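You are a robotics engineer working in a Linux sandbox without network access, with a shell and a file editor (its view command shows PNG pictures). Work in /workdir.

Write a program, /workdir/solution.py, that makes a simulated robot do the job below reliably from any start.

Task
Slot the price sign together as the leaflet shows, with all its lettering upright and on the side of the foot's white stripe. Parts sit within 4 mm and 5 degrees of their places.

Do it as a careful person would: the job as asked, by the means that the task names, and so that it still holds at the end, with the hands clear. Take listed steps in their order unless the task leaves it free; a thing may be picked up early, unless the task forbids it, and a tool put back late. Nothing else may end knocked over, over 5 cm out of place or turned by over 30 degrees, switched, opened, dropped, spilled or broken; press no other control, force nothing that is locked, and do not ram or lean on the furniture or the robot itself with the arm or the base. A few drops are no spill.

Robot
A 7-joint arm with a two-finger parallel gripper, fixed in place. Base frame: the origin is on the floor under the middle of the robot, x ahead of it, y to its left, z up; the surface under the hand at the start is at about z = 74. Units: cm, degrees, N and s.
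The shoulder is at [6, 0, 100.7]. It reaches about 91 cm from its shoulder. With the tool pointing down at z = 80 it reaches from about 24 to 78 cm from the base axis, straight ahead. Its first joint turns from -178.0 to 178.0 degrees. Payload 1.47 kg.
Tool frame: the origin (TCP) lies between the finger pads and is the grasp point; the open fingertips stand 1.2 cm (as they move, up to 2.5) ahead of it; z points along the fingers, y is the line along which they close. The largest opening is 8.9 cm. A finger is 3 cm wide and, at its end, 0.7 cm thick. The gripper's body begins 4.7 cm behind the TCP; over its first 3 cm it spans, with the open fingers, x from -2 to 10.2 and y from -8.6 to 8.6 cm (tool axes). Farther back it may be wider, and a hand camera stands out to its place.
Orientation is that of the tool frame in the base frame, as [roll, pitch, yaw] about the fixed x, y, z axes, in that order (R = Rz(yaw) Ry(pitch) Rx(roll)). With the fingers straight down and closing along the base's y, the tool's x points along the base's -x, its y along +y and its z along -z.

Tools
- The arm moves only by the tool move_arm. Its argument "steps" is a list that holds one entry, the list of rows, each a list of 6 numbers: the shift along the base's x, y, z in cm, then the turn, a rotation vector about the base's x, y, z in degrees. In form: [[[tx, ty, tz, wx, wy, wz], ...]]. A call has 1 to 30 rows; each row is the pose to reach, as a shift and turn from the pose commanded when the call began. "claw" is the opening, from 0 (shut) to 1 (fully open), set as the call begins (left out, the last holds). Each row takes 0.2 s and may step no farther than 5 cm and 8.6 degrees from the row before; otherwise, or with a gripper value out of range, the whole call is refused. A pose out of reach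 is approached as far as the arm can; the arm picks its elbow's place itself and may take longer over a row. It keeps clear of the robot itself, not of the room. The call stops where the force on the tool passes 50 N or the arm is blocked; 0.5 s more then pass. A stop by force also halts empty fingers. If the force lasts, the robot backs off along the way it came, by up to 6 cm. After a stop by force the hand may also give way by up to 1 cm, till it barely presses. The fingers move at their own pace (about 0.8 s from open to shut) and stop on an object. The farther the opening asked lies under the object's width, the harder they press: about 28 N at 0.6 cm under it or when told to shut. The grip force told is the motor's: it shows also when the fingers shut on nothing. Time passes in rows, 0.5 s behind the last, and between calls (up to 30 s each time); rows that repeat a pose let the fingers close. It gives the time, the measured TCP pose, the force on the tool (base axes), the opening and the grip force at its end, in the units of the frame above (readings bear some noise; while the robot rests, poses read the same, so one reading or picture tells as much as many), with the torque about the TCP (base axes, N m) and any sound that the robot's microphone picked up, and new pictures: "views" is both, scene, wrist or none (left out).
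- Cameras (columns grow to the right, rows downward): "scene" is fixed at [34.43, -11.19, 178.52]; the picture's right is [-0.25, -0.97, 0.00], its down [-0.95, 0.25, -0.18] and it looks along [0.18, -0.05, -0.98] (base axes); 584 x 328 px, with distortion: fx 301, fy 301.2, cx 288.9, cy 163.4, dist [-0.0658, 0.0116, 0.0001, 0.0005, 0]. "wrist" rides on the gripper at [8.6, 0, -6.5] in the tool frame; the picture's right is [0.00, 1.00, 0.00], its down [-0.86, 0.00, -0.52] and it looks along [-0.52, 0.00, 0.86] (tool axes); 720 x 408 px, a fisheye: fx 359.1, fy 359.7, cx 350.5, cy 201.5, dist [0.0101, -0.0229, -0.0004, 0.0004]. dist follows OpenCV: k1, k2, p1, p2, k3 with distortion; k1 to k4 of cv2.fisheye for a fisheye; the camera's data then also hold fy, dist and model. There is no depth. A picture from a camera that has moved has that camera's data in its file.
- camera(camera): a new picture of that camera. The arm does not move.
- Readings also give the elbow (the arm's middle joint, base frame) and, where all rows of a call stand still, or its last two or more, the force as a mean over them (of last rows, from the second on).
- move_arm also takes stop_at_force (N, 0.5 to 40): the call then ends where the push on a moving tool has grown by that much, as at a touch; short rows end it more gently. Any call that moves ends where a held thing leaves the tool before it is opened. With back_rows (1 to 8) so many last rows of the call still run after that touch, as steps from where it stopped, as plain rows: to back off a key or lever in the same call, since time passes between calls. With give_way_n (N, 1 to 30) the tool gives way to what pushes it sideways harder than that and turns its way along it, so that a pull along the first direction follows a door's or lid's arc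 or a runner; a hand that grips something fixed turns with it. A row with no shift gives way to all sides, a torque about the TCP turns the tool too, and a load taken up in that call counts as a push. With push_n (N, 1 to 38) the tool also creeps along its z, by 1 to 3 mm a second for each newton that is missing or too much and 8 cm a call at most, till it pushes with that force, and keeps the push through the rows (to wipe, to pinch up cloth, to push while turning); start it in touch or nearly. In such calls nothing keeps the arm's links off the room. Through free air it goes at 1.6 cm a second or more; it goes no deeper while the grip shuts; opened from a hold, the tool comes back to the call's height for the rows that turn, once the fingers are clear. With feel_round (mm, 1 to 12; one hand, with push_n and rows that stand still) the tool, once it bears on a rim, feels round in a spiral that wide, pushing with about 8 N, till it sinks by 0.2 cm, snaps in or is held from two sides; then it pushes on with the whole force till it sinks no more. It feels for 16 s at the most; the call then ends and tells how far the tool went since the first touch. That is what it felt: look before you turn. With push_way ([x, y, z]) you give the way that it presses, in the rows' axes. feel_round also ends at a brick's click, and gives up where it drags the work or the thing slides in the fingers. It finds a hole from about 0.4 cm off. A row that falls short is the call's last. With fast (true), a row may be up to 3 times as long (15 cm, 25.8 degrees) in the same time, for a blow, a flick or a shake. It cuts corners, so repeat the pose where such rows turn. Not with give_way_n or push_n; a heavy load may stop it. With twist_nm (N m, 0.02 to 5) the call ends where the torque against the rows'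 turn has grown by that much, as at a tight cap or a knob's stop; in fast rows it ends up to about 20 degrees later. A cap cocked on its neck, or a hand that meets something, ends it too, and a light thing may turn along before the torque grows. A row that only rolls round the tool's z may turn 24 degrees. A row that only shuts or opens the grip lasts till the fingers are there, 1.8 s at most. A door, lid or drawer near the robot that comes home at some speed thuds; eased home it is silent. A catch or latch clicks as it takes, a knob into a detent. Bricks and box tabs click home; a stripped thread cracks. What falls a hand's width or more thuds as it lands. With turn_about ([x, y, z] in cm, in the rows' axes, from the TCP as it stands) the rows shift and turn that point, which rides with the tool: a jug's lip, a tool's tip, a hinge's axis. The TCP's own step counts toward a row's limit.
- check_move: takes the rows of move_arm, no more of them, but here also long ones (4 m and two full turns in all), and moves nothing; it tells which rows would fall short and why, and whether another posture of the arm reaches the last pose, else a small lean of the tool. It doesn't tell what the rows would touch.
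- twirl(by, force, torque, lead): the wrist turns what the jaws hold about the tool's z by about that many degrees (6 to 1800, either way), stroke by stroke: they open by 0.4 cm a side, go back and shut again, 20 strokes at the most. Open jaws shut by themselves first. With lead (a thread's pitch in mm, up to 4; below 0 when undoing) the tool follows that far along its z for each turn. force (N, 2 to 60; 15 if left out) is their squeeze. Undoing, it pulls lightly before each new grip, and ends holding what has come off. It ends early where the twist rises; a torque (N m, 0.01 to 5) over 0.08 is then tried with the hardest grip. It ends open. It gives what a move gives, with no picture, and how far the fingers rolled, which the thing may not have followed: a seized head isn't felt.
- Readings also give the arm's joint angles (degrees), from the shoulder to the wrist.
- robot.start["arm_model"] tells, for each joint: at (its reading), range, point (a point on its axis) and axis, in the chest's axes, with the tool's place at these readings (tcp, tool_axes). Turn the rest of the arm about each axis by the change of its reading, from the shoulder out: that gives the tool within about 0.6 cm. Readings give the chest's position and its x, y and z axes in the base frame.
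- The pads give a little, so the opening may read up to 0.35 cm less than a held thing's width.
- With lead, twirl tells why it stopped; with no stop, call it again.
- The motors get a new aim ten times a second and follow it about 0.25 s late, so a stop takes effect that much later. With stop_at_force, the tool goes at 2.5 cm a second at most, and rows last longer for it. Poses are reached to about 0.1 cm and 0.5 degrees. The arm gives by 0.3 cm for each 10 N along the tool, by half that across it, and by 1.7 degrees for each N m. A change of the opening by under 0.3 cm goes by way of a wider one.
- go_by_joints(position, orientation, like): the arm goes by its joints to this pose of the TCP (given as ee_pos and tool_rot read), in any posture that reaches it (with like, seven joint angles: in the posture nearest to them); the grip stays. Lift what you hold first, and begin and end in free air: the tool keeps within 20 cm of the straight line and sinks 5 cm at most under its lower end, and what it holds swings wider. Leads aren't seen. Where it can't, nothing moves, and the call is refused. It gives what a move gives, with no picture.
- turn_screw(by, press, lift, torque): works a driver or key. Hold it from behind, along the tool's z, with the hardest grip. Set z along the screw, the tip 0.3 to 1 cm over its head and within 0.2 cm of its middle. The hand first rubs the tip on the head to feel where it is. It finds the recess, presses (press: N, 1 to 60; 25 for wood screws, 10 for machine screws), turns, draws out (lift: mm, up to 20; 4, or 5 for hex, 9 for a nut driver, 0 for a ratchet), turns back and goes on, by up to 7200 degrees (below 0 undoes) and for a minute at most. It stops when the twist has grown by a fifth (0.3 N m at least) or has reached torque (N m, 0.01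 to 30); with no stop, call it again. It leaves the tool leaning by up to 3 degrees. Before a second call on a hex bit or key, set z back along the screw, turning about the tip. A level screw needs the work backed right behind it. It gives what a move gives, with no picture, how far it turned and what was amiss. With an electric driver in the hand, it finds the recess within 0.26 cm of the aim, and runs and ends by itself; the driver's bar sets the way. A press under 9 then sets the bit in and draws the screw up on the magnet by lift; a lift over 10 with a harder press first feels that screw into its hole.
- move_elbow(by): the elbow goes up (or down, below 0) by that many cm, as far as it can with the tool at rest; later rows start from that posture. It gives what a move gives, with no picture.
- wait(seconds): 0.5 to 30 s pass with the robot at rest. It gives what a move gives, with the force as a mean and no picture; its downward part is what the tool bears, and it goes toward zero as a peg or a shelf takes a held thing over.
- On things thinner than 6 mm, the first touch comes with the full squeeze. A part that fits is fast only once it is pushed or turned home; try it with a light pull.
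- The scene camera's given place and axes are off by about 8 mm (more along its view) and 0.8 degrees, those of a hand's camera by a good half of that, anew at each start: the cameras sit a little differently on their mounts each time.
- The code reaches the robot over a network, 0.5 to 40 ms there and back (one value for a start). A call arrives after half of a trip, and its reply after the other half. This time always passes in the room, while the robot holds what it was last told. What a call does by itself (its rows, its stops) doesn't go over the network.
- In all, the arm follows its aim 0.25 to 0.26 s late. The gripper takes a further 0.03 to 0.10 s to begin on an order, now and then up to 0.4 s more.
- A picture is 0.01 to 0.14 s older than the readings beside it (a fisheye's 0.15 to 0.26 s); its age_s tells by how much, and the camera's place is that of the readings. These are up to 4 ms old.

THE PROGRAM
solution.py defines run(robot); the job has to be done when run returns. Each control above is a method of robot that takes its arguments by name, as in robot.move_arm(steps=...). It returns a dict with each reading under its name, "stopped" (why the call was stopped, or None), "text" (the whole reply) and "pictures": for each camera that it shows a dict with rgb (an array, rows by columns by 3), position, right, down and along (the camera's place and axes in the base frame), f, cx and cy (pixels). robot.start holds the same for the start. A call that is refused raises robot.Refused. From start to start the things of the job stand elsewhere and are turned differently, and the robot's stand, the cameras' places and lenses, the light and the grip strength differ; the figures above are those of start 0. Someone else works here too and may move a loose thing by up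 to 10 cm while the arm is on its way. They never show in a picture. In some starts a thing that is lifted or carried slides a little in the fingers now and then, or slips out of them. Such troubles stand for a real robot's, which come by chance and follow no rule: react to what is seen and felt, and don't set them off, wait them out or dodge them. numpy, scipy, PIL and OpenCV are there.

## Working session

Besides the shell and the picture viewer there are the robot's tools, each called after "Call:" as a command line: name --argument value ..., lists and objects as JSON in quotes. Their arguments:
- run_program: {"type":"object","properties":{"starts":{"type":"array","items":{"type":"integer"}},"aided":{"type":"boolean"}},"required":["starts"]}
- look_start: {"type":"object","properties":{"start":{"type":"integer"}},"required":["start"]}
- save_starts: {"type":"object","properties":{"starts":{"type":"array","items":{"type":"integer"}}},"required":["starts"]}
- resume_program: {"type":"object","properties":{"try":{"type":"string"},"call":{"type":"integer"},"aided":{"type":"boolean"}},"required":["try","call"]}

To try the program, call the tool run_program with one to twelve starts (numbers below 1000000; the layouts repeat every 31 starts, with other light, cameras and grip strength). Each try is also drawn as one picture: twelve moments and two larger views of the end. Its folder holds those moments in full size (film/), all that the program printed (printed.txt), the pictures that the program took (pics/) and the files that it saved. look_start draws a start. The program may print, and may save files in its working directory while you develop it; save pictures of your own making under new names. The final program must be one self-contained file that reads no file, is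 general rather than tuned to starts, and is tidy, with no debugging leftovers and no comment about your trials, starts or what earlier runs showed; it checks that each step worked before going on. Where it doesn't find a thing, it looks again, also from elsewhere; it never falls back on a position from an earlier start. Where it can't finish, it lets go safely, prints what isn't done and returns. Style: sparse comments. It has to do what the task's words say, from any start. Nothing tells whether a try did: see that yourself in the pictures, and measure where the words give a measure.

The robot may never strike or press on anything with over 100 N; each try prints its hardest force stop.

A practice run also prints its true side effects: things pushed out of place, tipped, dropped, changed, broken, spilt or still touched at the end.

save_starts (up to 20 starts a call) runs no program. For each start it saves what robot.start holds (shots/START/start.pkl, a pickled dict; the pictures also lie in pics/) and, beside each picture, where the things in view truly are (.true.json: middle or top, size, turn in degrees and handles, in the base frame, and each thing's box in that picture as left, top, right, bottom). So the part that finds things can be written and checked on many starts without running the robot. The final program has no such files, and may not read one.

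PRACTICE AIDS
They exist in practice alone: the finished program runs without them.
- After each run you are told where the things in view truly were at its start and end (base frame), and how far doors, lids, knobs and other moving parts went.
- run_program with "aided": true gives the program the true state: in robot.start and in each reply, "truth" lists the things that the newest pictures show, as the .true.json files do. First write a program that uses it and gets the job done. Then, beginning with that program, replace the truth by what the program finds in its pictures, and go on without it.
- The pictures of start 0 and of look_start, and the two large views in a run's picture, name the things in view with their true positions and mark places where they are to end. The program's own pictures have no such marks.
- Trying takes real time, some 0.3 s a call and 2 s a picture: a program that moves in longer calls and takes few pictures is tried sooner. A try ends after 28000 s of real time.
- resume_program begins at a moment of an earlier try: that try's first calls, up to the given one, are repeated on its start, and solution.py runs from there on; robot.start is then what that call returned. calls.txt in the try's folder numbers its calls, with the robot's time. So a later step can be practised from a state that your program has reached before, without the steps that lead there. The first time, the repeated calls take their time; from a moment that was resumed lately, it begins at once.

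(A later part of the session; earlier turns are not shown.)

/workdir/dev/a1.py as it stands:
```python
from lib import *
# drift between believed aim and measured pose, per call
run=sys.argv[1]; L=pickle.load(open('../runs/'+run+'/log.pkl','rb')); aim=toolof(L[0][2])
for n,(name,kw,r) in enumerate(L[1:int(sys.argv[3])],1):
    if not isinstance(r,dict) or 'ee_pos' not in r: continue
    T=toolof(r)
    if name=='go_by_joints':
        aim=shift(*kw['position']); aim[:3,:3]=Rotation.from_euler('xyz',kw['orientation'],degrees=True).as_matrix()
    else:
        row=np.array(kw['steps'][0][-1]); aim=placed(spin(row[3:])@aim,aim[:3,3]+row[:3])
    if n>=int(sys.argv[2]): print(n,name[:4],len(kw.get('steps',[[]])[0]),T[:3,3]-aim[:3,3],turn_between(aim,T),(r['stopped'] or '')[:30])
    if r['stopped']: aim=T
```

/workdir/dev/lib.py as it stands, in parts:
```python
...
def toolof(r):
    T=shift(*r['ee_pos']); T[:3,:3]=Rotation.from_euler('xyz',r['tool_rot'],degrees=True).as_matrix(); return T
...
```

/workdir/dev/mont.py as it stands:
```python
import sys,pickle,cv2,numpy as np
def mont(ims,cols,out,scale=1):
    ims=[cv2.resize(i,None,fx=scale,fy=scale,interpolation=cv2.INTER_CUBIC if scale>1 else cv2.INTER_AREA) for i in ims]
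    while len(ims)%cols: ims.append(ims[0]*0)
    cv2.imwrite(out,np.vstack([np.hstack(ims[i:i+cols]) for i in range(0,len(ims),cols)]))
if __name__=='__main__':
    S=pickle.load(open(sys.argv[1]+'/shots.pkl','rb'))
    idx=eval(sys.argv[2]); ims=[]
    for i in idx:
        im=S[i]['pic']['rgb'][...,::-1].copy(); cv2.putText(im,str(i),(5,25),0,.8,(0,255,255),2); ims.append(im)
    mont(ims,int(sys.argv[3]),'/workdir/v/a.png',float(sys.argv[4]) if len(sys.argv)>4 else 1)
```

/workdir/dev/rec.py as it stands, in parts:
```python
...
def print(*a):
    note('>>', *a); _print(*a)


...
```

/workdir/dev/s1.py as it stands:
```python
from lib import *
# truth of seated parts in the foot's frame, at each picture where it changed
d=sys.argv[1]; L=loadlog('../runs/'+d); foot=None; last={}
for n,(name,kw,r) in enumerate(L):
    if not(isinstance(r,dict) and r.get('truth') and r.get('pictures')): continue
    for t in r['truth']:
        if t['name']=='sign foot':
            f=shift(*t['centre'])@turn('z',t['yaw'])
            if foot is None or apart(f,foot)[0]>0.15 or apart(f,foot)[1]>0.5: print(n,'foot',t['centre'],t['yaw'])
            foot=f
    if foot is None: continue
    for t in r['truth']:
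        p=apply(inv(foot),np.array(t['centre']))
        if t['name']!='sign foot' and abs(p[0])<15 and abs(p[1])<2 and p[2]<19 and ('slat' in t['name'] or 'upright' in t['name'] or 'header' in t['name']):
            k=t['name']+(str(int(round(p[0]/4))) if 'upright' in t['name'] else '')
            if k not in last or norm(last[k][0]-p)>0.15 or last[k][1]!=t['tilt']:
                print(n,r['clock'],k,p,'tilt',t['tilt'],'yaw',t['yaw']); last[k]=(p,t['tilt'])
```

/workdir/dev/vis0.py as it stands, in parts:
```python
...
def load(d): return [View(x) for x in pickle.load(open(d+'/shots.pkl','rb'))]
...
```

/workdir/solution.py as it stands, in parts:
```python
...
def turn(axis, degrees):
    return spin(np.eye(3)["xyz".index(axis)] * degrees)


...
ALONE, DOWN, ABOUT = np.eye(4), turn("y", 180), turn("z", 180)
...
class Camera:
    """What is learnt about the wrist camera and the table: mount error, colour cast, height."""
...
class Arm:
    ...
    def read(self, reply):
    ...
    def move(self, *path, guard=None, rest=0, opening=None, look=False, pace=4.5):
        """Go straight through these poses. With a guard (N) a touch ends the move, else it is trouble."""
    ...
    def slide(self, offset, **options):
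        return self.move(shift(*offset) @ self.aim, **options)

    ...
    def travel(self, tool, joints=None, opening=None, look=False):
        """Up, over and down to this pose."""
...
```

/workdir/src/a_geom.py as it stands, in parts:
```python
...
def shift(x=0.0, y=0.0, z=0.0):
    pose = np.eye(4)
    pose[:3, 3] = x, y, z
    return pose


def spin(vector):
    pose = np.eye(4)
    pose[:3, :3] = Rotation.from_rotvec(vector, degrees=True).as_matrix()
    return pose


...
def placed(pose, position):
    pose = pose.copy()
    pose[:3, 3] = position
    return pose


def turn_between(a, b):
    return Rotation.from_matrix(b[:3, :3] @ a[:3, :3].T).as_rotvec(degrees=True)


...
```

```bash
cd /workdir; ls runs | tail -14; grep -v '^   #' runs/016_start1/trace.txt | cut -c1-220 | sed -n 1,150p
```

```text
015_start8
015_start9
016_start1
016_start15
016_start16
016_start17
016_start18
016_start19
016_start2
016_start20
016_start21
016_start22
016_start23
016_start8
survey [('foot', (array([ 61.65, -22.04,  75.35]), -77)), ('blue nam', (array([60.13,  3.9 , 76.85]), 99)), ('blue pri', (array([72.25, -0.72, 76.85]), -91)), ('red name', (array([49.23,  2.26, 76.85]), 99)), ('red pric'
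mount [-0.64  0.    0.4 ] [ 0.14 -0.07 -0.03] 73.94764333303418
plan upright 0.73 [ 0.   -0.71  0.71] [-0.    1.89 -0.7 ] [0. 0. 0.] 4.8000000000000025 [ -62.1    49.27   14.14   89.36   61.01   30.53 -109.25]
hover [-0.04 -0.03  0.  ] 0.21592924744737582
held upright [-0.   -0.03  0.01] 83 0.91 1.00
held upright [0.2  0.02 0.19] 85 1.00 1.00
SLID [0.2  0.   0.19]
sign [ 0.11  0.01  0.    0.   -0.    0.07] 161 0.98 0.94
lower [ 0.12 -0.04  1.55] [-0.4  0.1  0.3] True
  push [-2.39  1.84  3.51]
lower [ 0.13 -0.01  0.63] [ 0.3 -0.3 -0.8] False
lower [ 0.11 -0.04  0.09] [-0.4  0.  -0.3] True
foot [ 61.7  -22.02  75.35] -77.0
inspect upright [-0.    0.    0.21  0.88  0.28  2.46] 243 0.91 1.00
plan upright 0.71 [ 0.   -0.71  0.71] [-0.    1.89 -0.7 ] [0. 0. 0.] 4.8000000000000025 [ -26.48   53.55  -17.24   82.87   90.29   32.48 -104.05]
hover [-0.08 -0.01 -0.  ] 0.07177308377065714
held upright [-0.01 -0.04  0.1 ] 85 0.89 1.00
held upright [0.14 0.03 0.26] 91 0.92 1.00
SLID [0.14 0.   0.26]
sign [ 0.04 -0.03  0.    0.    0.   -0.1 ] 315 0.92 0.95
lower [-0.    0.    1.55] [ 0.3 -0.6 -0.2] True
  push [ 0.64 -0.71 -0.07]
lower [0.02 0.03 0.49] [-0.5  0.1 -0.1] False
lower [-0.07  0.01  0.12] [ 0.7 -0.5 -0.6] True
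foot [ 61.66 -22.    75.35] -77.1
inspect upright [-0.03 -0.01  0.52  2.18 -0.35 -0.81] 177 0.83 1.00
inspect upright [0.01 0.01 0.17 0.76 0.23 2.12] 243 0.93 1.00
foot [ 61.66 -21.98  75.35] -77.0
inspect upright [-0.01 -0.01 -0.03  0.17 -0.11 -0.04] 178 0.94 1.00
plan upright 1.92 [ 0.   -0.71  0.71] [-0.    1.89 -0.7 ] [  0. -10.  -0.] 5.000000000000002 [-60.94  71.19   7.42  49.48  46.76  46.44 -91.89]
hover [ 0.   -0.01  0.  ] 0.10177700831314371
>> Trouble: the fingers did not get the upright squarely 165.8
trace of upright [ 51.6  -55.6   74.45]
any way upright [ 48.94 -56.57  75.08] [-0.03  1.    0.  ] 0.89 lying 0.90 2
survey [('foot', (array([ 61.65, -21.99,  75.35]), -77)), ('blue nam', (array([60.12,  3.89, 76.85]), 99)), ('blue pri', (array([72.25, -0.72, 76.85]), -91)), ('red name', (array([49.23,  2.21, 76.85]), 99)), ('red pric'
mount [-0.64  0.    0.4 ] [ 0.14 -0.07 -0.03] 73.94764333303418
plan upright 0.8 [ 0.   -0.71  0.71] [-0.    1.89 -0.7 ] [0. 0. 0.] 4.8000000000000025 [ -81.46   61.53   27.56   72.16   28.93   46.47 -102.25]
hover [-0.01 -0.06  0.  ] 0.023915032968854298
held upright [-0.02 -0.03  0.  ] 83 0.97 1.00
held upright [-0.02  0.01  0.14] 85 0.97 1.00
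SLID [-0.    0.    0.14]
sign [ 0.22 -0.13  0.    0.   -0.    0.08] 587 0.81 0.94
lower [ 0.1  -0.2   1.87] [0.3 0.3 0.3] True
  push [-1.    0.83  2.99]
lower [-0.03 -0.11  1.67] [-1.5  2.1  0.3] True
  push [-1.02  2.25  4.37]
lower [-0.14 -0.08  1.6 ] [-0.5  0.8  0.1] True
  push [-0.84  2.3   1.18]
lower [-0.01  0.01  1.3 ] [-0.6  1.3  0.5] True
  push [0.18 1.52 0.18]
lower [-0.08  0.07  0.63] [ 1.7 -0.8 -1.8] False
lower [-0.08  0.08  0.07] [-0.9  0.3  0.5] True
foot [ 61.67 -22.01  75.35] -77.0
inspect upright [-0.02 -0.02  0.32  1.46 -0.23 -1.04] 177 0.86 1.00
inspect upright [0.01 0.01 0.21 0.86 0.29 2.09] 243 0.91 1.00
inspect upright [-0.01 -0.01  0.12  0.33  0.42  0.55] 242 0.89 1.00
foot [ 61.69 -22.01  75.35] -77.0
inspect upright [-0.01 -0.01 -0.06  0.09 -0.11 -0.05] 178 0.94 1.00
plan blue name slat 0.38 [ 0.  0. -1.] [0.  0.  3.1] [0. 0. 0.] 3.2 [ -6.    26.91  10.87 110.84  -7.21  42.88 -89.78]
hover [ 0.12 -0.1  -0.  ] 0.022323296497293428
held blue name slat [0.03 0.   0.05] 143 1.00 1.00
held blue name slat [ 0.05 -0.04 -0.3 ] 141 1.00 0.97
sign [-0.05 -0.08  0.   -0.    0.   -0.18] 576 0.87 1.00
lower [ 0.24 -0.15 15.18] [ 0.  -0.3  0.2] False
lower [-0.2  -0.31  4.96] [0.9 0.1 0.1] False
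lower [-0.01 -0.27  4.53] [0.35 0.32 0.01] False
foot [ 61.65 -22.    75.35] -77.0
inspect blue name slat [-0.    0.01  0.14  1.54 -0.03  0.03] 192 1.00 0.87
inspect upright [-0.01 -0.02  0.32  1.42 -0.24 -0.54] 177 0.95 1.00
inspect upright [0.   0.01 0.12 0.61 0.25 2.16] 243 0.94 1.00
inspect upright [-0.01 -0.01  0.16  0.52  0.58  0.66] 226 0.87 1.00
foot [ 61.63 -21.98  75.35] -77.0
inspect upright [-0.   -0.   -0.1  -0.08 -0.09  0.04] 169 0.94 1.00
plan blue price slat 0.13 [-0.  0. -1.] [0.  0.  3.1] [0. 0. 0.] 3.2 [  7.21  49.32 -11.83  73.01  10.48  58.71  84.87]
hover [ 0.05  0.05 -0.  ] 0.12098114408143251
held blue price slat [-0.01  0.03  0.03] 77 0.98 0.98
held blue price slat [ 0.06 -0.02 -0.07] 82 0.99 0.97
sign [-0.06 -0.05 -0.   -0.   -0.   -0.17] 865 0.93 0.87
lower [ 0.05  0.01 15.22] [-0.4 -0.2 -0.4] False
lower [0.06 0.03 5.36] [-0.7  0.7 -0.2] False
lower [ 0.04 -0.15  4.71] [ 0.18  0.26 -0.31] False
foot [ 61.62 -22.01  75.35] -77.0
inspect blue price slat [-0.    0.01  0.04  1.09 -1.34  0.03] 76 0.99 0.90
inspect upright [-0.02 -0.01  0.48  1.93 -0.38 -0.61] 179 0.94 1.00
inspect upright [0.   0.01 0.17 0.83 0.24 2.06] 227 0.96 1.00
inspect upright [-0.01 -0.01  0.12  0.46  0.52  0.51] 226 0.87 1.00
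foot [ 61.66 -21.98  75.35] -77.0
inspect upright [-0.01 -0.01 -0.09 -0.18 -0.04 -0.13] 178 0.94 1.00
plan red name slat 0.28 [-0.  0. -1.] [0.  0.  3.1] [0. 0. 0.] 3.2 [  0.85   9.77   2.02 136.26  -0.61  33.97  84.48]
hover [ 0.01  0.06 -0.  ] 0.11145315519264003
held red name slat [ 0.1  -0.05 -0.49] 137 0.93 1.00
held red name slat [ 0.1  -0.07 -0.57] 136 0.95 0.83
sign [-0.08 -0.09 -0.    0.    0.   -0.08] 705 0.95 0.80
lower [-0.09  0.3  10.9 ] [ 0.   0.2 -1.3] False
lower [0.08 0.13 0.62] [ 0.5  0.  -0.6] False
lower [ 0.09  0.28 -0.01] [0.4 0.1 1.1] True
foot [ 61.7  -21.98  75.35] -77.3
inspect red name slat [-0.    0.03  0.15  2.16 -0.29  0.02] 192 0.99 0.79
inspect upright [-0.01 -0.02  0.37  1.5  -0.28 -0.42] 183 0.95 1.00
inspect upright [0.   0.01 0.14 0.67 0.17 1.21] 227 0.95 1.00
inspect upright [-0.02 -0.03  0.2   0.73 -1.58  0.79] 203 0.92 0.99
foot [ 61.67 -21.99  75.35] -77.0
inspect upright [ 0.   -0.   -0.12 -0.05 -0.03  0.04] 169 0.95 1.00
plan red price slat 1.16 [-0.  0. -1.] [0.  0.  3.1] [5. 0. 0.] 3.4000000000000004 [  6.07  57.89 -12.32  58.98  12.06  59.21  85.01]
hover [0.  0.1 0. ] 0.17331689515576085
held red price slat [0.01 0.05 0.07] 81 1.00 0.80
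held red price slat [ 0.02 -0.04 -0.01] 94 0.98 0.82
sign [-0.01  0.01  0.   -0.    0.   -0.2 ] 1021 0.90 0.80
lower [ 0.2  -0.1  10.65] [ 0.5  1.  -0.1] False
lower [ 0.22 -0.14  0.75] [-0.5 -0.1 -0.3] False
lower [ 0.25 -0.11  0.02] [-0.1 -0.2  0.7] True
foot [ 61.68 -21.97  75.35] -76.6
inspect red price slat [-0.    0.01 -0.03  1.2  -0.25  0.01] 78 1.00 0.78
inspect upright [ 0.01 -0.02  0.2   1.27 -0.12 -0.12] 183 0.94 1.00
inspect upright [ 0.   -0.    0.12  0.79  0.17  1.09] 208 0.92 1.00
inspect upright [0.   0.01 0.2  0.55 0.25 0.72] 207 0.91 1.00
plan yellow name slat 0.13 [-0.  0. -1.] [0.  0.  3.1] [0. 0. 0.] 3.2 [ 11.92  18.24  -8.52 124.12   4.33  37.91  81.75]
hover [-0.02  0.16 -0.  ] 0.23959654886646914
held yellow name slat [0.05 0.04 0.43] 136 1.00 0.95
held yellow name slat [ 0.1  -0.02 -0.07] 144 1.00 0.79
sign [-0.05 -0.07  0.    0.   -0.   -0.34] 816 0.86 0.68
lower [ 0.01 -0.31  6.19] [ 0.2  0.5 -0.5] False
lower [ 0.   -0.33  0.64] [ 0.   0.4 -1. ] False
lower [ 0.1  -0.29  0.42] [-0.2  0.5  0.2] True
  push [-0.87  0.66  3.84]
lower [ 0.15 -0.25  0.39] [-0.4  0.   0.6] True
  push [ 0.08 -0.05  4.35]
lower [-0.07 -0.27  0.4 ] [ 1.  -0.5  1.3] True
  push [0.24 0.43 4.44]
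foot [ 61.75 -22.09  75.35] -76.5
inspect yellow name slat [-0.    0.01  0.    1.5  -0.01  0.1 ] 194 1.00 1.00
inspect upright [-0.03 -0.01 -0.02  0.64  0.57 -1.04] 183 0.95 1.00
inspect upright [-0.05 -0.03  0.14  0.87  1.44  0.77] 208 0.97 1.00
inspect upright [-0.02 -0.02  0.22  0.78  0.75  0.17] 188 0.88 1.00
plan yellow price slat 0.14 [-0.  0. -1.] [0.  0.  3.1] [0. 0. 0.] 3.2 [-1.96 37.43  1.62 92.71 -1.29 49.87 90.95]
hover [-0.05  0.04  0.  ] 0.2980163141517653
held yellow price slat [-0.03  0.01 -0.  ] 93 0.96 0.80
held yellow price slat [-0.04 -0.01 -0.01] 93 1.00 0.70
sign [-0.05  0.02 -0.    0.    0.   -0.5 ] 1076 0.82 0.78
lower [0.23 0.06 6.36] [ 0.1 -0.2  0.6] False
lower [ 0.27 -0.11  4.81] [0.1 0.3 1.6] True
  push [-0.38  0.5   4.76]
lower [ 0.17 -0.03  4.76] [-0.1  0.5  1.2] True
  push [-0.35  0.74  4.09]
lower [0.19 0.04 4.77] [-0.1 -0.1 -0.3] True
  push [0.24 0.59 3.36]
lower [0.18 0.1  4.75] [-0.1  0.4  0.8] True
  push [0.4  0.08 3.82]
held yellow price slat [ 0.02 -0.01 -0.02] 93 0.98 0.71
sign [-0.1   0.08 -0.    0.   -0.   -0.57] 1077 0.87 0.78
```

```bash
cd /workdir; grep -v '^   #' runs/016_start1/trace.txt | cut -c1-170 | sed -n 151,260p
```

```text
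lower [-0.07  0.13  6.26] [ 0.  -0.4  1.1] False
lower [-0.15  0.49  0.52] [ 0.3 -1.   0.1] False
lower [-0.05  0.33 -0.03] [ 0.1 -0.4  1.3] True
foot [ 61.78 -22.    75.35] -77.1
inspect yellow price slat [-0.    0.01 -0.19  0.53 -0.4   0.02] 78 1.00 1.00
inspect upright [-0.   -0.01  0.16  1.07 -0.07  0.01] 183 0.94 1.00
inspect upright [-0.03 -0.02  0.12  0.77 -1.42  0.58] 188 0.93 1.00
inspect upright [-0.02 -0.02  0.1   0.7   1.11  0.82] 187 0.35 0.79
inspect upright [-0.04 -0.06  0.17  0.81 -1.82  0.2 ] 179 0.89 1.00
foot [ 61.66 -22.02  75.35] -77.0
inspect upright [ 0.    0.01  0.1   0.05 -2.19  0.58] 192 0.87 0.99
plan header 0.14 [-0.  0. -1.] [0.  0.  1.8] [0. 0. 0.] 5.4 [-28.16  18.95  -6.69 127.17   3.88  34.06  67.63]
hover [0.   0.04 0.  ] 0.044190320058838654
held header [-0.   -0.01 -0.06] 50 0.78 0.93
held header [-0.    0.    0.01] 50 0.90 0.88
sign [-0.07  0.34 -0.   -0.   -0.    0.  ] 859 0.62 0.70
lower [-0.12  0.15  1.04] [ 0.2 -0.6 -2. ] False
lower [-0.16  0.09  0.09] [ 0.3 -0.2 -1.4] True
foot [ 61.72 -21.96  75.35] -76.9
inspect blue name slat [-0.    0.    0.07 -0.   -0.16  0.  ] 65 0.98 0.88
inspect blue price slat [ 0.   -0.    0.13 -0.07  0.26  0.  ] 52 1.00 0.95
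inspect red name slat [-0.    0.    0.12  0.46  0.16 -0.01] 130 0.92 0.76
inspect red price slat [-0.    0.01  0.1   0.67 -0.14 -0.01] 52 0.96 0.75
inspect yellow name slat [-0.    0.    0.07 -0.    0.13 -0.  ] 65 0.88 0.59
inspect yellow price slat [ 0.   -0.   -0.01 -0.   -1.44  0.02] 26 0.92 0.64
inspect header [ 0.02 -0.04 -0.02  0.02  0.23  0.18] 210 0.88 0.97
inspect upright [-0.   -0.01  0.13  2.29 -0.28 -0.28] 136 0.95 1.00
inspect upright [-0.   -0.01 -0.19  1.15  0.29  0.41] 122 1.00 1.00
inspect upright [-0.02 -0.03 -0.78  0.61  0.66  0.3 ] 121 0.49 1.00
inspect upright [-0.02 -0.03  0.99  0.2   0.16  0.37] 119 0.39 1.00
foot [ 61.67 -22.    75.35] -77.0
inspect upright [ 0.    0.   -0.92  0.11 -0.1   0.83] 122 0.69 1.00
inspect upright [ 0.01 -0.01 -1.39  0.01  0.03 -0.38] 442 0.45 1.00
inspect upright [ 0.01 -0.   -0.88  0.07  0.06 -0.34] 445 0.35 1.00
MEND upright inf
>> Trouble: the upright is not in its place 564.5
trace of upright [ 59.3  -10.91  83.75]
any way upright [ 60.24 -18.4   87.83] [-0.02 -1.   -0.03] 0.51 lying 0.00 1
survey [('foot', (array([ 61.65, -22.  ,  75.35]), -77)), ('blue nam', (array([ 60.81, -18.34,  79.05]), -77)), ('blue pri', (array([ 63.39, -29.55,  79.05]), -77)), ('re
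mount [-0.64  0.    0.4 ] [ 0.14 -0.07 -0.03] 73.94764333303418
foot [ 61.55 -22.13  75.35] -76.9
inspect blue name slat [-0.    0.01  0.02  0.75 -0.09 -0.  ] 158 0.04 1.00
inspect blue name slat [ 0.43 -0.   -0.28  0.02 -0.36 -0.14] 88 0.66 0.99
inspect blue price slat [-0.    0.    0.09  0.32 -0.28 -0.  ] 46 0.96 0.96
inspect red name slat [-0.   -0.01  0.09 -0.68 -0.26  0.02] 158 0.04 1.00
inspect red name slat [ 0.42 -0.01  0.09 -0.61 -0.14 -0.05] 154 0.64 1.00
inspect red price slat [-0.   -0.01  0.06 -0.91 -0.28 -0.01] 46 0.98 0.85
inspect yellow name slat [-0.    0.   -0.11  0.   -0.91 -0.01] 74 0.14 0.16
inspect yellow name slat [ 0.37 -0.   -0.17  0.01  0.19 -0.04] 72 0.88 0.50
inspect yellow price slat [-0.    0.   -0.08  0.   -0.3  -0.  ] 23 1.00 0.91
inspect yellow price slat [-0.    0.   -0.08  0.   -0.3  -0.  ] 23 1.00 0.91
inspect header [-0.03  0.03  0.06 -0.51 -0.01 -0.09] 235 0.97 1.00
inspect upright [ 0.01  0.01 -0.59  0.25  0.17 -0.26] 117 0.47 1.00
inspect upright [ 0.01  0.01 -0.36 -0.15 -0.33 -0.42] 119 0.83 1.00
inspect upright [ 0.01  0.01 -0.9  -1.06 -0.7   0.96] 121 0.32 1.00
inspect upright [ 0.01  0.01 -1.   -1.55 -1.05  0.79] 123 0.25 1.00
foot [ 61.59 -22.08  75.35] -76.9
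inspect blue name slat [-0.    0.    0.    0.3   0.43 -0.  ] 158 0.04 0.93
inspect blue name slat [-0.    0.    0.    0.3   0.43 -0.  ] 158 0.04 0.93
inspect red name slat [-0.   -0.    0.04 -0.52  0.41  0.04] 128 0.05 0.97
inspect red name slat [-0.   -0.    0.04 -0.52  0.41  0.04] 128 0.05 0.97
inspect yellow name slat [-0.    0.   -0.14  0.   -0.75 -0.02] 44 1.00 0.00
inspect yellow name slat [-0.    0.   -0.14  0.   -0.75 -0.02] 44 1.00 0.00
inspect yellow price slat [-0.    0.   -0.01  0.   -0.31 -0.01] 20 1.00 0.95
inspect yellow price slat [-0.    0.   -0.01  0.   -0.34 -0.01] 20 1.00 0.95
inspect upright [ 0.    0.   -0.06 -0.24 -0.5  -0.23] 117 0.71 1.00
inspect upright [ 0.    0.01 -0.24 -0.93 -1.21  0.92] 112 0.96 1.00
inspect blue name slat [ 0.    0.02  0.34 -0.14  0.24  0.2 ] 359 0.37 0.90
inspect blue name slat [ 0.    0.02  0.34 -0.14  0.27  0.19] 350 0.40 0.90
MEND blue name slat inf
>> Trouble: the blue name slat is not in its place 644.9
trace of blue name slat [ 60.85 -18.35  79.05]
any way blue name slat [ 60.87 -18.66  79.38] [-0.01 -0.    1.  ] 0.64 lying 0.31 1
read blue name slat 0.9721863 0.5323884
trace of upright [ 60.24 -18.4   87.83]
survey [('foot', (array([ 61.63, -22.01,  75.35]), -77)), ('blue nam', (array([ 60.87, -18.66,  79.38]), -77)), ('blue pri', (array([ 63.38, -29.55,  79.05]), -77)), ('re
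mount [-0.64  0.    0.4 ] [ 0.14 -0.07 -0.03] 73.94764333303418
trace of blue name slat [ 60.87 -18.66  79.38]
trace of blue name slat [ 60.8  -14.8   76.95]
trace of upright [ 60.24 -18.4   87.83]
trace of upright [ 58.4  -10.8   87.95]
survey [('foot', (array([ 61.6 , -22.02,  75.35]), -77)), ('blue nam', None), ('blue pri', (array([ 63.35, -29.57,  79.05]), -77)), ('red name', (array([ 60.75, -18.37,  
mount [-0.64  0.    0.4 ] [ 0.14 -0.07 -0.03] 73.94764333303418
trace of blue name slat [ 60.87 -18.66  79.38]
any way blue name slat [ 60.87 -18.66  79.39] [-0.01  0.    1.  ] 0.82 lying 0.22 1
read blue name slat 0.9757009 0.53689057
trace of upright [ 60.24 -18.4   87.83]
survey [('foot', (array([ 61.62, -22.05,  75.35]), -77)), ('blue nam', (array([ 60.87, -18.66,  79.39]), -77)), ('blue pri', (array([ 63.35, -29.6 ,  79.05]), -77)), ('re
mount [-0.64  0.    0.4 ] [ 0.14 -0.07 -0.03] 73.94764333303418
foot [ 61.57 -22.13  75.35] -76.9
inspect blue price slat [-0.    0.    0.07  0.37 -0.52 -0.01] 46 0.96 0.98
inspect red name slat [ 0.    0.   -0.06 -0.    0.88  0.01] 91 0.04 0.98
inspect red name slat [ 0.44 -0.   -0.2   0.02 -0.49 -0.12] 86 0.97 0.96
inspect red price slat [-0.   -0.01  0.1  -0.53  0.88  0.  ] 46 0.61 0.91
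inspect yellow name slat [-0.   -0.    0.04  0.    0.31  0.  ] 86 0.05 1.00
inspect yellow name slat [ 0.39 -0.    0.03  0.    0.36 -0.01] 84 0.82 1.00
inspect yellow price slat [-0.    0.   -0.1   0.    1.25  0.01] 23 1.00 0.92
inspect yellow price slat [-0.    0.   -0.09  0.    1.16  0.01] 23 1.00 0.92
inspect header [-0.02  0.02  0.05 -0.51  0.02 -0.09] 234 0.98 1.00
inspect upright [ 0.01  0.01 -0.42  0.12  0.06 -0.27] 117 0.96 1.00
inspect upright [ 0.01  0.01 -0.89 -1.22 -0.81  0.89] 121 0.25 1.00
inspect upright [ 0.01  0.01 -0.9  -1.19 -0.79  0.89] 121 0.25 1.00
foot [ 61.58 -22.1   75.35] -76.9
inspect red name slat [-0.    0.   -0.11 -0.   -0.57 -0.01] 95 0.04 0.95
inspect red name slat [-0.    0.   -0.11 -0.   -0.57 -0.01] 95 0.04 0.95
inspect yellow name slat [-0.    0.   -0.11  0.   -0.54 -0.01] 80 0.08 0.92
inspect yellow name slat [-0.    0.   -0.11  0.   -0.55 -0.01] 80 0.08 0.92
inspect yellow price slat [-0.   -0.    0.01  0.    0.7   0.02] 20 1.00 0.97
inspect yellow price slat [-0.   -0.    0.01  0.    0.67  0.02] 20 1.00 0.97
inspect upright [-0.   -0.01 -0.81 -0.18 -0.    0.12] 112 0.99 1.00
```

```bash
cd /workdir; grep -v '^   #' runs/016_start2/trace.txt | cut -c1-170 | grep -v '^inspect upright' | sed -n 50,150p; cd dev; python3 s1.py 016_start2 | head -60
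```

```text
sign [ 0.01  0.08 -0.   -0.    0.   -0.01] 619 0.96 0.92
lower [-0.01  0.19 15.25] [ 0.   0.3 -1. ] False
lower [0.22 0.07 5.26] [-0.3 -0.6 -0.1] False
lower [0.1  0.12 4.73] [-0.26  0.12  0.26] False
foot [ 67.58 -17.98  75.38] 88.9
inspect blue price slat [ 0.   -0.01  0.03 -0.85 -0.05 -0.01] 66 1.00 0.92
plan red name slat 0.53 [-0.  0. -1.] [0.  0.  3.1] [0. 0. 0.] 3.2 [  0.23  10.48   2.9  135.22  -0.94  34.31  74.18]
hover [0.02 0.07 0.  ] 0.18649961574602902
held red name slat [-0.02  0.01  0.18] 168 1.00 1.00
held red name slat [-0.01 -0.    0.07] 171 1.00 0.85
sign [ 0.04  0.    0.    0.    0.   -0.14] 710 0.94 0.78
lower [-0.18  0.42 10.71] [0.2 0.2 0.4] False
lower [-0.21  0.25  0.49] [ 0.6 -0.2 -0.7] False
lower [-0.06  0.29 -0.06] [ 0.9 -1.3  0.1] True
inspect red name slat [-0.    0.03  0.05 -0.53 -0.33  0.06] 755 0.98 0.90
MEND red name slat 0.17986638635827507
MEND upright 0.14935768557526458
MEND upright 0.6327978040863965
>> Trouble: the foot is no longer where it was 417.9
survey [('foot', (array([ 67.58, -17.86,  75.38]), 89)), ('blue nam', (array([ 67.49, -21.6 ,  79.08]), 89)), ('blue pri', (array([ 67.72, -10.11,  79.08]), 89)), ('red n
mount [-0.04  0.08 -0.1 ] [-0.17  0.53  0.01] 73.95673674514413
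inspect red name slat [-0.    0.02  0.02 -0.53 -0.33  0.07] 755 0.98 0.91
MEND red name slat 0.12696670524259615
MEND upright 0.12263094633894762
MEND upright 0.6375744516093387
MEND upright 0.8985647927722136
plan red price slat 1.9 [ 0.  0. -1.] [0.  0.  3.1] [5. 0. 0.] 3.4000000000000004 [ -2.63  64.9    9.97  45.71 -11.22  65.2  -72.3 ]
hover [ 0.11 -0.19  0.  ] 0.1839088177659125
held red price slat [0.   0.01 0.04] 96 1.00 0.99
held red price slat [-0.03  0.05  0.01] 93 0.99 0.80
sign [ 0.01  0.11  0.   -0.   -0.   -0.38] 692 0.58 0.72
lower [ 0.07  0.06 11.3 ] [0.  0.7 0.8] True
  push [ 0.16 -0.06  3.72]
lower [-0.    0.01 11.27] [-0.6 -0.4  0.8] True
  push [-0.01  0.23  3.87]
lower [ 0.13 -0.07 11.24] [ 0.7 -1.5  2.3] True
  push [-0.04 -0.24  3.5 ]
lower [ 0.05  0.01 11.23] [-0.2  0.2  1.4] True
  push [-0.11 -0.22  4.64]
held red price slat [-0.04  0.04  0.01] 93 0.99 0.85
sign [-0.01  0.01 -0.   -0.    0.   -0.68] 683 0.57 0.73
lower [-0.23  0.18 10.83] [0.  1.2 1.3] False
lower [-0.27  0.03  9.31] [0.7 1.1 0.5] True
  push [-0.23  0.95  4.  ]
lower [-0.27  0.13  9.32] [0.3 1.5 0.6] True
  push [-0.42  0.67  3.99]
lower [-0.14  0.2   9.3 ] [-0.3  0.9  0. ] True
  push [-0.28  0.68  4.01]
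held red price slat [-0.05  0.05  0.02] 93 0.99 0.85
sign [ 0.08  0.03 -0.   -0.    0.    0.26] 688 0.53 0.72
lower [ 0.04 -0.04 11.23] [ 0.  -0.6  0.6] True
  push [-0.45 -0.34  4.97]
lower [ 0.11 -0.05 11.14] [-1.  -0.8  0.7] True
  push [0.35 0.23 3.79]
lower [-0.04 -0.02 11.15] [ 0.2 -0.4  0.5] True
  push [-0.08 -0.01  3.79]
lower [-0.05  0.02 11.05] [-0.7  0.8 -0.2] True
  push [0.14 0.03 2.9 ]
lower [-0.06  0.06 11.03] [ 0.  -0.2  1.1] True
  push [0.22 0.34 4.89]
lower [-0.02 -0.02 10.95] [0.  0.5 1. ] True
  push [-0.11 -0.17  4.16]
held red price slat [-0.    0.04  0.02] 93 0.69 0.92
sign [-0.04  0.12 -0.   -0.    0.   -0.2 ] 694 0.65 0.73
lower [-0.3   0.28 10.66] [0.2 1.1 0.4] False
lower [-0.29  0.21  0.58] [ 0.9 -0.4 -0.2] False
lower [-0.16  0.3   0.06] [0.  0.  1.1] True
inspect red price slat [-0.   -0.06  0.04 -0.83 -1.16  0.06] 236 0.92 0.92
MEND red price slat 0.28673808432056813
MEND upright 0.3240425733590809
MEND upright 0.32892306558021034
>> Trouble: the foot is no longer where it was 693.2
survey [('foot', None), ('blue nam', None), ('blue pri', None), ('red name', None), ('red pric', None), ('yellow n', (array([54.93,  4.3 , 76.86]), -70)), ('yellow p', (a
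mount [-0.04  0.08 -0.1 ] [-0.17  0.53  0.01] 73.95673674514413
survey [('foot', (array([ 67.56, -17.81,  75.36]), 89)), ('blue nam', (array([ 67.47, -21.56,  79.06]), 89)), ('blue pri', (array([ 67.74, -10.06,  79.06]), 89)), ('red n
mount [-0.04  0.08 -0.1 ] [-0.17  0.53  0.01] 73.95673674514413
inspect red price slat [ 0.   -0.06  0.04 -1.04  0.25  0.1 ] 240 0.90 0.92
MEND red price slat 0.2147808230892562
MEND upright 0.3327533142623474
MEND upright 0.32573915041374596
>> Trouble: the foot is no longer where it was 839.3
survey [('foot', (array([ 67.57, -17.68,  75.36]), 89)), ('blue nam', (array([ 67.49, -21.43,  79.06]), 89)), ('blue pri', (array([67.71, -9.94, 79.06]), 89)), ('red name
mount [-0.04  0.08 -0.1 ] [-0.17  0.53  0.01] 73.95673674514413
inspect red price slat [-0.   -0.03  0.08 -0.87 -0.66 -0.17] 219 0.94 0.94
MEND red price slat 0.2214181565389261
MEND upright 0.2449313745112742
MEND upright 0.34471169172660004
>> Trouble: the foot is no longer where it was 937.0
survey [('foot', None), ('blue nam', None), ('blue pri', None), ('red name', None), ('red pric', None), ('yellow n', (array([54.91,  4.31, 76.86]), -70)), ('yellow p', (a
mount [-0.04  0.08 -0.1 ] [-0.17  0.53  0.01] 73.95673674514413
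survey [('foot', (array([ 67.51, -17.83,  75.36]), 89)), ('blue nam', (array([ 67.41, -21.58,  79.06]), 89)), ('blue pri', (array([ 67.7 , -10.09,  79.06]), 89)), ('red n
mount [-0.04  0.08 -0.1 ] [-0.17  0.53  0.01] 73.95673674514413
inspect red price slat [-0.   -0.06  0.1  -1.07 -1.07 -0.01] 235 0.92 0.92
MEND red price slat 0.3025700771414266
MEND upright 0.33014033040813145
MEND upright 0.3420141667845722
>> Trouble: the foot is no longer where it was 1087.8
survey [('foot', (array([ 67.57, -17.72,  75.36]), 89)), ('blue nam', (array([ 67.5 , -21.46,  79.06]), 89)), ('blue pri', (array([67.72, -9.97, 79.06]), 89)), ('red name
mount [-0.04  0.08 -0.1 ] [-0.17  0.53  0.01] 73.95673674514413
inspect red price slat [-0.   -0.04  0.04 -0.81 -0.52 -0.03] 217 0.94 0.93
MEND red price slat 0.19179063346364514
0 foot [70.8, -19.1, 75.4] 89.0
27 foot [67.6, -18.0, 75.4] 89.0
46 134.5 grooved upright1 [4.   0.07 8.4 ] tilt 0 yaw 89.0
60 162.1 grooved upright3 [11.7  0.2 12.8] tilt 0 yaw 89.0
73 182.1 grooved upright3 [11.5  0.   8.4] tilt 0 yaw 89.0
96 223.5 grooved upright-3 [-11.5   0.1   8.4] tilt 0 yaw 89.0
118 269.1 blue name slat [-3.7   0.04  3.7 ] tilt 0 yaw 89.0
137 305.4 blue price slat [7.7  0.03 3.7 ] tilt 0 yaw 89.0
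159 350.2 grooved upright-3 [-11.8   -0.01   8.4 ] tilt 2 yaw 89.0
159 350.2 grooved upright3 [11.6  0.   8.4] tilt 1 yaw 89.0
159 350.2 grooved upright1 [4.4  0.08 8.5 ] tilt 3 yaw 89.0
159 350.2 red name slat [-3.4   0.14  8.3 ] tilt 0 yaw 89.0
159 350.2 blue price slat [7.9  0.04 3.7 ] tilt 1 yaw 89.0
266 558.1 grooved upright-3 [-11.9    0.09   8.4 ] tilt 3 yaw 89.0
266 558.1 grooved upright3 [11.5  0.   8.4] tilt 0 yaw 89.0
266 558.1 grooved upright1 [4.3  0.08 8.4 ] tilt 2 yaw 89.0
266 558.1 blue price slat [7.9  0.04 3.7 ] tilt 0 yaw 89.0
281 577.2 grooved upright-3 [-11.8    0.09   8.4 ] tilt 2 yaw 89.0
303 603.6 grooved upright-3 [-11.9    0.09   8.4 ] tilt 3 yaw 89.0
313 621.1 grooved upright3 [11.7  0.   8.4] tilt 1 yaw 89.0
313 621.1 red price slat [8.   0.04 8.3 ] tilt 0 yaw 89.0
685 1505.0 grooved upright3 [11.8   0.01  8.4 ] tilt 2 yaw 89.0
685 1505.0 grooved upright1 [4.4  0.08 8.5 ] tilt 3 yaw 89.0
685 1505.0 yellow name slat [-3.79 -0.47 12.9 ] tilt 0 yaw 89.0
685 1505.0 blue price slat [7.9  0.04 3.7 ] tilt 1 yaw 89.0
685 1505.0 red price slat [8.1  0.04 8.4 ] tilt 2 yaw 89.0
```

```bash
cd /workdir/dev; python3 a1.py 016_start2 138 160; grep -E '^   #(14[0-9]|15[0-9]) ' ../runs/016_start2/trace.txt | cut -c1-200; python3 a1.py 016_start2 96 138
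```

```text
138 go_b 0 [ 0.02  0.01 -0.03] [-0.37 -0.14 -0.15] 
139 move 3 [0.03 0.01 0.  ] [-0.31 -0.01 -0.03] 
140 go_b 0 [ 0.02 -0.04 -0.  ] [ 0.03 -0.09  0.19] 
141 move 5 [ 0.14  0.21 -0.01] [-0.01  0.32  0.19] 
142 move 2 [0.25 0.15 0.02] [ 0.03  0.22 -0.12] 
143 move 2 [ 0.15  0.07 -0.01] [-0.22  0.03 -0.14] 
144 move 1 [ 0.22 -0.03  0.02] [-0.22  0.03 -0.14] 
145 move 2 [ 0.22 -0.03  0.02] [-0.22  0.03 -0.14] 
146 move 2 [ 0.15 -0.04  0.17] [-0.22  0.03 -0.14] 
147 move 5 [-0.05 -0.31 -0.05] [-0.03  0.09 -0.14] 
148 go_b 0 [ 0.03 -0.03 -0.04] [ 0.09 -0.3  -0.13] 
149 move 3 [ 0.03 -0.04  0.05] [ 0.09 -0.3  -0.13] 
150 move 3 [ 0.07 -0.43 -0.13] [-0.   -0.1  -0.12] 
151 move 2 [ 0.14 -0.24 -0.02] [ 0.1  -0.2  -0.25] 
152 move 6 [-0.11 -0.01 -0.02] [ 0.1  -0.1  -0.25] 
153 move 3 [-0.14 -0.18 -0.23] [ 0.1  -0.2  -0.25] 
154 move 6 [ 0.01 -0.14  0.9 ] [-0.   -0.2  -0.35] stopped in row 5: the force on
155 move 2 [ 0.    0.09 -0.02] [-0.   0.   0.5] 
156 move 1 [-0.05  0.21 -0.04] [ 0.1 -0.   0.5] 
157 move 2 [-0.14  0.25  0.08] [0.3  0.19 0.5 ] 
158 go_b 0 [-0.01 -0.07  0.03] [0.06 0.03 0.07] 
159 move 3 [ 0.03 -0.04  0.02] [0.09 0.04 0.26] 
   #140 315.3 go_b [49.76, 2.4, 97.26] [-179.9, 0.0, -70.1] [0, -6, 3, 122, 0, 63, 72] F [-0.2, 0.0, -0.4] w 8.89   
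   #141 316.8 move [49.88, 2.65, 86.45] [179.7, 0.1, -70.1] [0, 2, 3, 131, 0, 45, 73] F [0.46, 0.19, -0.65] w 3.14 PIC  
   #142 317.9 move [50.0, 2.66, 83.98] [179.8, 0.1, -70.6] [0, 5, 3, 133, 0, 41, 74] F [0.9, -1.3, 0.5] w 3.14   
   #143 318.8 move [49.66, 2.42, 83.92] [-179.9, -0.3, -70.5] [0, 5, 3, 134, 0, 40, 74] F [-0.3, 0.2, -0.8] w 3.14   
   #144 320.9 move [49.74, 2.32, 79.95] [-179.9, -0.3, -70.5] [0, 10, 2, 135, -1, 34, 74] F [0.9, -0.1, 0.5] w 3.14   
   #145 322.3 move [49.74, 2.32, 79.95] [-179.9, -0.3, -70.5] [0, 10, 2, 135, -1, 34, 74] F [0.25, 0.06, 0.12] w 0.79 PIC  
   #146 323.3 move [49.67, 2.31, 81.6] [-179.9, -0.3, -70.5] [0, 8, 2, 135, -1, 36, 74] F [-0.2, 0.1, 0.2] w 0.79   
   #147 325.2 move [49.47, 2.04, 101.37] [-179.9, -0.1, -70.5] [0, -8, 2, 118, 0, 69, 72] F [1.0, -0.4, 0.7] w 0.79   
   #148 329.4 go_b [59.5, -21.44, 101.35] [179.5, -0.4, 88.8] [-33, 20, 14, 83, -4, 76, -107] F [-0.3, 1.0, -1.6] w 0.79   
   #149 330.6 move [59.5, -21.45, 101.12] [179.5, -0.4, 88.8] [-33, 20, 14, 84, -4, 75, -107] F [-0.03, 0.15, -0.65] w 0.79 PIC  
   #150 332.2 move [67.54, -21.99, 98.54] [179.7, -0.3, 88.8] [-27, 40, 13, 57, -8, 82, -104] F [0.4, -0.4, -0.2] w 0.79   
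   #151 333.1 move [67.54, -21.37, 98.78] [179.7, -0.4, 88.8] [-26, 39, 13, 58, -8, 82, -104] F [0.4, 0.6, -0.7] w 0.79   
   #152 334.9 move [67.29, -21.14, 97.48] [179.8, -0.4, 88.8] [-27, 38, 13, 62, -8, 79, -103] F [0.2, 0.2, 0.4] w 0.79   
   #153 339.4 move [67.26, -21.31, 87.26] [179.7, -0.4, 88.8] [-28, 40, 13, 75, -8, 64, -103] F [0.6, -0.2, -0.7] w 0.79   
   #154 341.0 move [67.41, -21.27, 86.71] [179.7, -0.3, 88.7] [-28, 41, 12, 75, -9, 64, -103] F [0.9, -1.3, 0.1] w 0.79  stopped in row 5: the force on the tool changed by as much as was asked; the co
   #155 342.1 move [67.41, -21.18, 86.69] [179.7, -0.3, 89.2] [-28, 41, 13, 75, -9, 64, -103] F [0.13, -0.02, 0.04] w 2.0   
   #156 342.8 move [67.36, -21.06, 90.67] [179.7, -0.4, 89.2] [-28, 39, 13, 72, -8, 69, -103] F [-0.8, 0.5, -0.5] w 2.0   
   #157 346.4 move [67.27, -21.02, 98.56] [179.9, -0.6, 89.2] [-27, 38, 13, 60, -7, 82, -104] F [0.7, -0.1, -1.1] w 8.87   
   #158 349.0 go_b [51.8, -25.03, 97.78] [-179.8, -71.0, 23.8] [-49, 4, -1, 130, 86, 65, -131] F [0.3, 0.4, -0.8] w 8.87   
   #159 350.2 move [51.84, -25.0, 97.66] [-179.7, -71.0, 23.9] [-49, 4, -1, 130, 86, 65, -132] F [-0.13, 0.33, 0.03] w 8.87 PIC  
96 move 3 [0.01 0.   0.02] [-0.05 -0.13 -0.23] 
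97 go_b 0 [-0.05  0.03  0.01] [-0.14 -0.14  0.  ] 
98 move 3 [ 0.06 -0.05  0.01] [-0.06 -0.13 -0.01] 
99 go_b 0 [ 0.   -0.05  0.01] [-0.06 -0.13  0.2 ] 
100 move 5 [-0.18 -0.3  -0.04] [-0.03  0.09  0.2 ] 
101 move 2 [-0.13 -0.34  0.08] [-0.03  0.09  0.22] 
102 move 2 [-0.05 -0.22  0.12] [-0.07  0.19 -0.06] 
103 move 1 [-0.12 -0.09 -0.05] [-0.07  0.19 -0.06] 
104 move 2 [-0.14 -0.1  -0.06] [-0.1   0.28  0.04] 
105 move 2 [-0.04 -0.09 -0.08] [-0.1   0.28 -0.06] 
106 move 5 [ 0.1  -0.2  -0.15] [-0.07  0.19 -0.06] 
107 go_b 0 [ 0.01 -0.01 -0.07] [ 0.1  -0.   -0.06] 
108 move 3 [ 0.02 -0.   -0.02] [ 0.1  -0.    0.04] 
109 move 3 [-0.2   0.07 -0.19] [ 0.1  -0.    0.04] 
110 move 2 [-0.18  0.14 -0.13] [ 0.2  -0.    0.08] 
111 move 6 [-0.02  0.03  0.05] [ 0.2  -0.    0.08] 
112 move 3 [-0.25  0.02 -0.04] [ 0.2  -0.    0.08] 
113 move 5 [-0.13  0.02 -0.01] [ 0.2  -0.    0.08] 
114 move 2 [-0.13  0.02 -0.01] [ 0.2  -0.    0.08] 
115 move 1 [-0.19 -0.11 -0.15] [ 0.2  -0.    0.08] 
116 move 2 [-0.19 -0.05  0.07] [ 0.3  -0.01  0.08] 
117 go_b 0 [ 0.01 -0.03 -0.02] [-0.22  0.05 -0.07] 
118 move 3 [ 0.02 -0.04 -0.01] [-0.17  0.13 -0.07] 
119 go_b 0 [-0.01  0.05 -0.02] [-0.02 -0.09  0.11] 
120 move 5 [0.05 0.06 0.01] [0.02 0.1  0.01] 
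121 move 2 [0.2  0.08 0.  ] [0.02 0.1  0.21] 
122 move 1 [ 0.1   0.13 -0.05] [0.   0.   0.21] 
123 move 2 [ 0.09  0.13 -0.06] [0.02 0.1  0.21] 
124 move 2 [ 0.07  0.1  -0.12] [0.   0.   0.21] 
125 move 5 [ 0.32 -0.27  0.05] [0.   0.   0.21] 
126 go_b 0 [-0.    0.    0.07] [-0.1 -0.1 -0. ] 
127 move 3 [ 0.    0.01 -0.04] [-0.1  0.   0.1] 
128 move 3 [-0.11 -0.21 -0.1 ] [-0.1  0.   0.1] 
129 move 2 [-0.1  -0.09 -0.1 ] [-0.2   0.    0.19] 
130 move 6 [-0.11 -0.02 -0.05] [-0.2   0.    0.19] 
131 move 3 [ 0.12 -0.14 -0.07] [-0.2   0.1   0.19] 
132 move 5 [-0.   -0.09  0.09] [-0.2   0.    0.19] 
133 move 2 [-0.   -0.09  0.09] [-0.2   0.    0.19] 
134 move 1 [ 0.01  0.17 -0.26] [-0.2   0.1   0.19] 
135 move 2 [-0.    0.05 -0.02] [ 0.    0.1  -0.11] 
136 go_b 0 [-0.04  0.   -0.03] [ 0.08 -0.23 -0.21] 
137 move 3 [-0.    0.01 -0.06] [ 0.09 -0.01 -0.21] 
```

```bash
cd /workdir/dev; cat > a2.py <<'E'
from lib import *
# statistics of aim error after short cartesian moves, per run
for run in sys.argv[1:]:
    L=pickle.load(open('../runs/'+run+'/log.pkl','rb')); aim=toolof(L[0][2]); E={'go':[], 'mv':[], 'guard':[]}
    for n,(name,kw,r) in enumerate(L[1:400],1):
        if not isinstance(r,dict) or 'ee_pos' not in r: continue
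        T=toolof(r)
        if name=='go_by_joints':
            aim=shift(*kw['position']); aim[:3,:3]=Rotation.from_euler('xyz',kw['orientation'],degrees=True).as_matrix()
        else:
            row=np.array(kw['steps'][0][-1]); aim=placed(spin(row[3:])@aim,aim[:3,3]+row[:3])
        if r['stopped']: aim=T; continue
        E['go' if name[0]=='g' else 'guard' if 'stop_at_force' in kw else 'mv'].append([norm((T[:3,3]-aim[:3,3])[:2]),abs((T[:3,3]-aim[:3,3])[2]),norm(turn_between(aim,T))])
    print(run,*[f'{k} {np.median(v,0)} {np.percentile(v,90,axis=0)}' for k,v in E.items()])
E
python3 a2.py $(cd ../runs; ls -d 016_* 015_*)
```

```text
015_start10 go [0.03 0.02 0.22] [0.08 0.05 0.32] mv [0.08 0.06 0.22] [0.19 0.26 0.36] guard [0.06 0.07 0.21] [0.12 0.15 0.34]
015_start11 go [0.05 0.02 0.26] [0.09 0.05 0.34] mv [0.08 0.05 0.2 ] [0.23 0.16 0.33] guard [0.1  0.07 0.2 ] [0.21 0.2  0.22]
015_start13 go [0.04 0.03 0.22] [0.07 0.05 0.34] mv [0.04 0.03 0.15] [0.1  0.06 0.27] guard [0.04 0.03 0.16] [0.11 0.07 0.26]
015_start3 go [0.04 0.02 0.22] [0.06 0.05 0.35] mv [0.09 0.04 0.15] [0.27 0.15 0.3 ] guard [0.19 0.06 0.15] [0.25 0.17 0.51]
015_start8 go [0.05 0.02 0.22] [0.11 0.05 0.32] mv [0.05 0.04 0.2 ] [0.21 0.18 0.32] guard [0.08 0.12 0.11] [0.13 0.16 0.18]
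015_start9 go [0.05 0.03 0.21] [0.13 0.06 0.3 ] mv [0.04 0.04 0.2 ] [0.14 0.16 0.36] guard [0.14 0.04 0.16] [0.18 0.09 0.67]
016_start1 go [0.05 0.02 0.22] [0.09 0.06 0.34] mv [0.08 0.05 0.19] [0.27 0.24 0.32] guard [0.14 0.07 0.21] [0.29 0.2  0.33]
016_start15 go [0.04 0.02 0.22] [0.07 0.06 0.32] mv [0.12 0.06 0.2 ] [0.28 0.23 0.3 ] guard [0.1  0.08 0.24] [0.23 0.19 0.32]
016_start16 go [0.04 0.02 0.22] [0.07 0.05 0.3 ] mv [0.06 0.04 0.22] [0.13 0.12 0.32] guard [0.06 0.03 0.16] [0.11 0.09 0.3 ]
016_start17 go [0.04 0.03 0.22] [0.09 0.06 0.32] mv [0.07 0.05 0.18] [0.21 0.18 0.34] guard [0.07 0.03 0.18] [0.26 0.16 0.3 ]
016_start18 go [0.04 0.02 0.21] [0.09 0.05 0.33] mv [0.12 0.06 0.2 ] [0.27 0.25 0.33] guard [0.09 0.07 0.24] [0.26 0.18 0.33]
016_start19 go [0.05 0.03 0.22] [0.08 0.07 0.31] mv [0.09 0.05 0.2 ] [0.22 0.14 0.31] guard [0.2  0.1  0.25] [0.26 0.17 0.58]
016_start2 go [0.05 0.02 0.22] [0.08 0.06 0.34] mv [0.07 0.04 0.22] [0.23 0.27 0.34] guard [0.11 0.05 0.23] [0.23 0.17 0.42]
016_start20 go [0.04 0.03 0.23] [0.08 0.06 0.33] mv [0.08 0.05 0.16] [0.21 0.16 0.31] guard [0.08 0.05 0.22] [0.14 0.15 0.3 ]
016_start21 go [0.05 0.02 0.22] [0.09 0.05 0.32] mv [0.08 0.05 0.18] [0.2  0.19 0.32] guard [0.07 0.09 0.21] [0.16 0.17 0.35]
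016_start22 go [0.04 0.02 0.2 ] [0.08 0.06 0.32] mv [0.05 0.03 0.2 ] [0.2  0.12 0.3 ] guard [0.07 0.03 0.14] [0.19 0.09 0.3 ]
016_start23 go [0.04 0.02 0.22] [0.08 0.06 0.32] mv [0.09 0.04 0.2 ] [0.22 0.15 0.32] guard [0.09 0.03 0.16] [0.18 0.08 0.3 ]
016_start8 go [0.05 0.02 0.22] [0.1  0.05 0.32] mv [0.1  0.08 0.2 ] [0.27 0.28 0.33] guard [0.09 0.06 0.19] [0.27 0.23 0.25]
```

```bash
cd /workdir; cp -r src src_016; cat > dev/x_arm.py <<'E'

def run(robot):
    np.set_printoptions(precision=2, suppress=True, linewidth=200)
    cam = Camera(); arm = Arm(robot, cam)
    def show(tag):
        print(f'{tag:28s}', arm.tool[:3, 3] - arm.aim[:3, 3], turn_between(arm.aim, arm.tool), arm.joints)
    def joints_to(T):
        arm.aim = T
        arm.read(robot.go_by_joints(position=T[:3, 3].tolist(), orientation=Rotation.from_matrix(T[:3, :3]).as_euler('xyz', degrees=True).tolist(), like=arm.joints.tolist()))
    T = shift(66, -21, 114) @ turn('z', 89 + 180) @ DOWN
    arm.travel(T); show('travel')
    for rep in range(2):
        arm.slide((-8, 0, 0)); show('back 8')
        arm.slide((8, 0, 0)); show('fwd 8')
        for k in range(3):
            arm.slide((0, 0, 0), rest=3); show(' rest')
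        t0 = robot.wait(seconds=0.5)['clock']
        joints_to(T); show('joints')
        print(robot.wait(seconds=0.5)['clock'] - t0)
        for k in range(3):
            arm.slide((0, 0, -1.3), guard=3.5, pace=0.25); show(' down 1.3 guard')
        arm.slide((0, 0, -8), guard=4); show(' down 8 guard')
        arm.slide((0, 0, 0), rest=10); show(' rest 10')
        arm.move(T); show('up')
        joints_to(T); show('joints')
        for k in range(4):
            arm.slide((0, 0, -2.5), guard=4, pace=0.5); show(' down 2.5 guard')
        arm.move(T); show('up')
        joints_to(T); show('joints')
        arm.slide((0, 0, -10), pace=0.4, rest=3); show(' down 10 slow')
        arm.move(T); show('up')
        for k in range(4):
            joints_to(shift(z=-1.0 * k) @ T); show(' joints down')
        for d in (0.1, 0.1, 0.1, -0.1, -0.1, -0.1):
            arm.slide((0, d, 0), rest=2); show(f' y {d}')
        for d in (0.1, 0.1, 0.1, -0.1, -0.1, -0.1):
            arm.slide((d, 0, 0), rest=2); show(f' x {d}')
        T = shift(55, -21, 114) @ turn('z', 20 + 180) @ turn('y', 0) @ DOWN
        arm.travel(T); show('travel')
E
cat src/[a-d]*.py dev/x_arm.py > solution.py
```

```text
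(no output)
```

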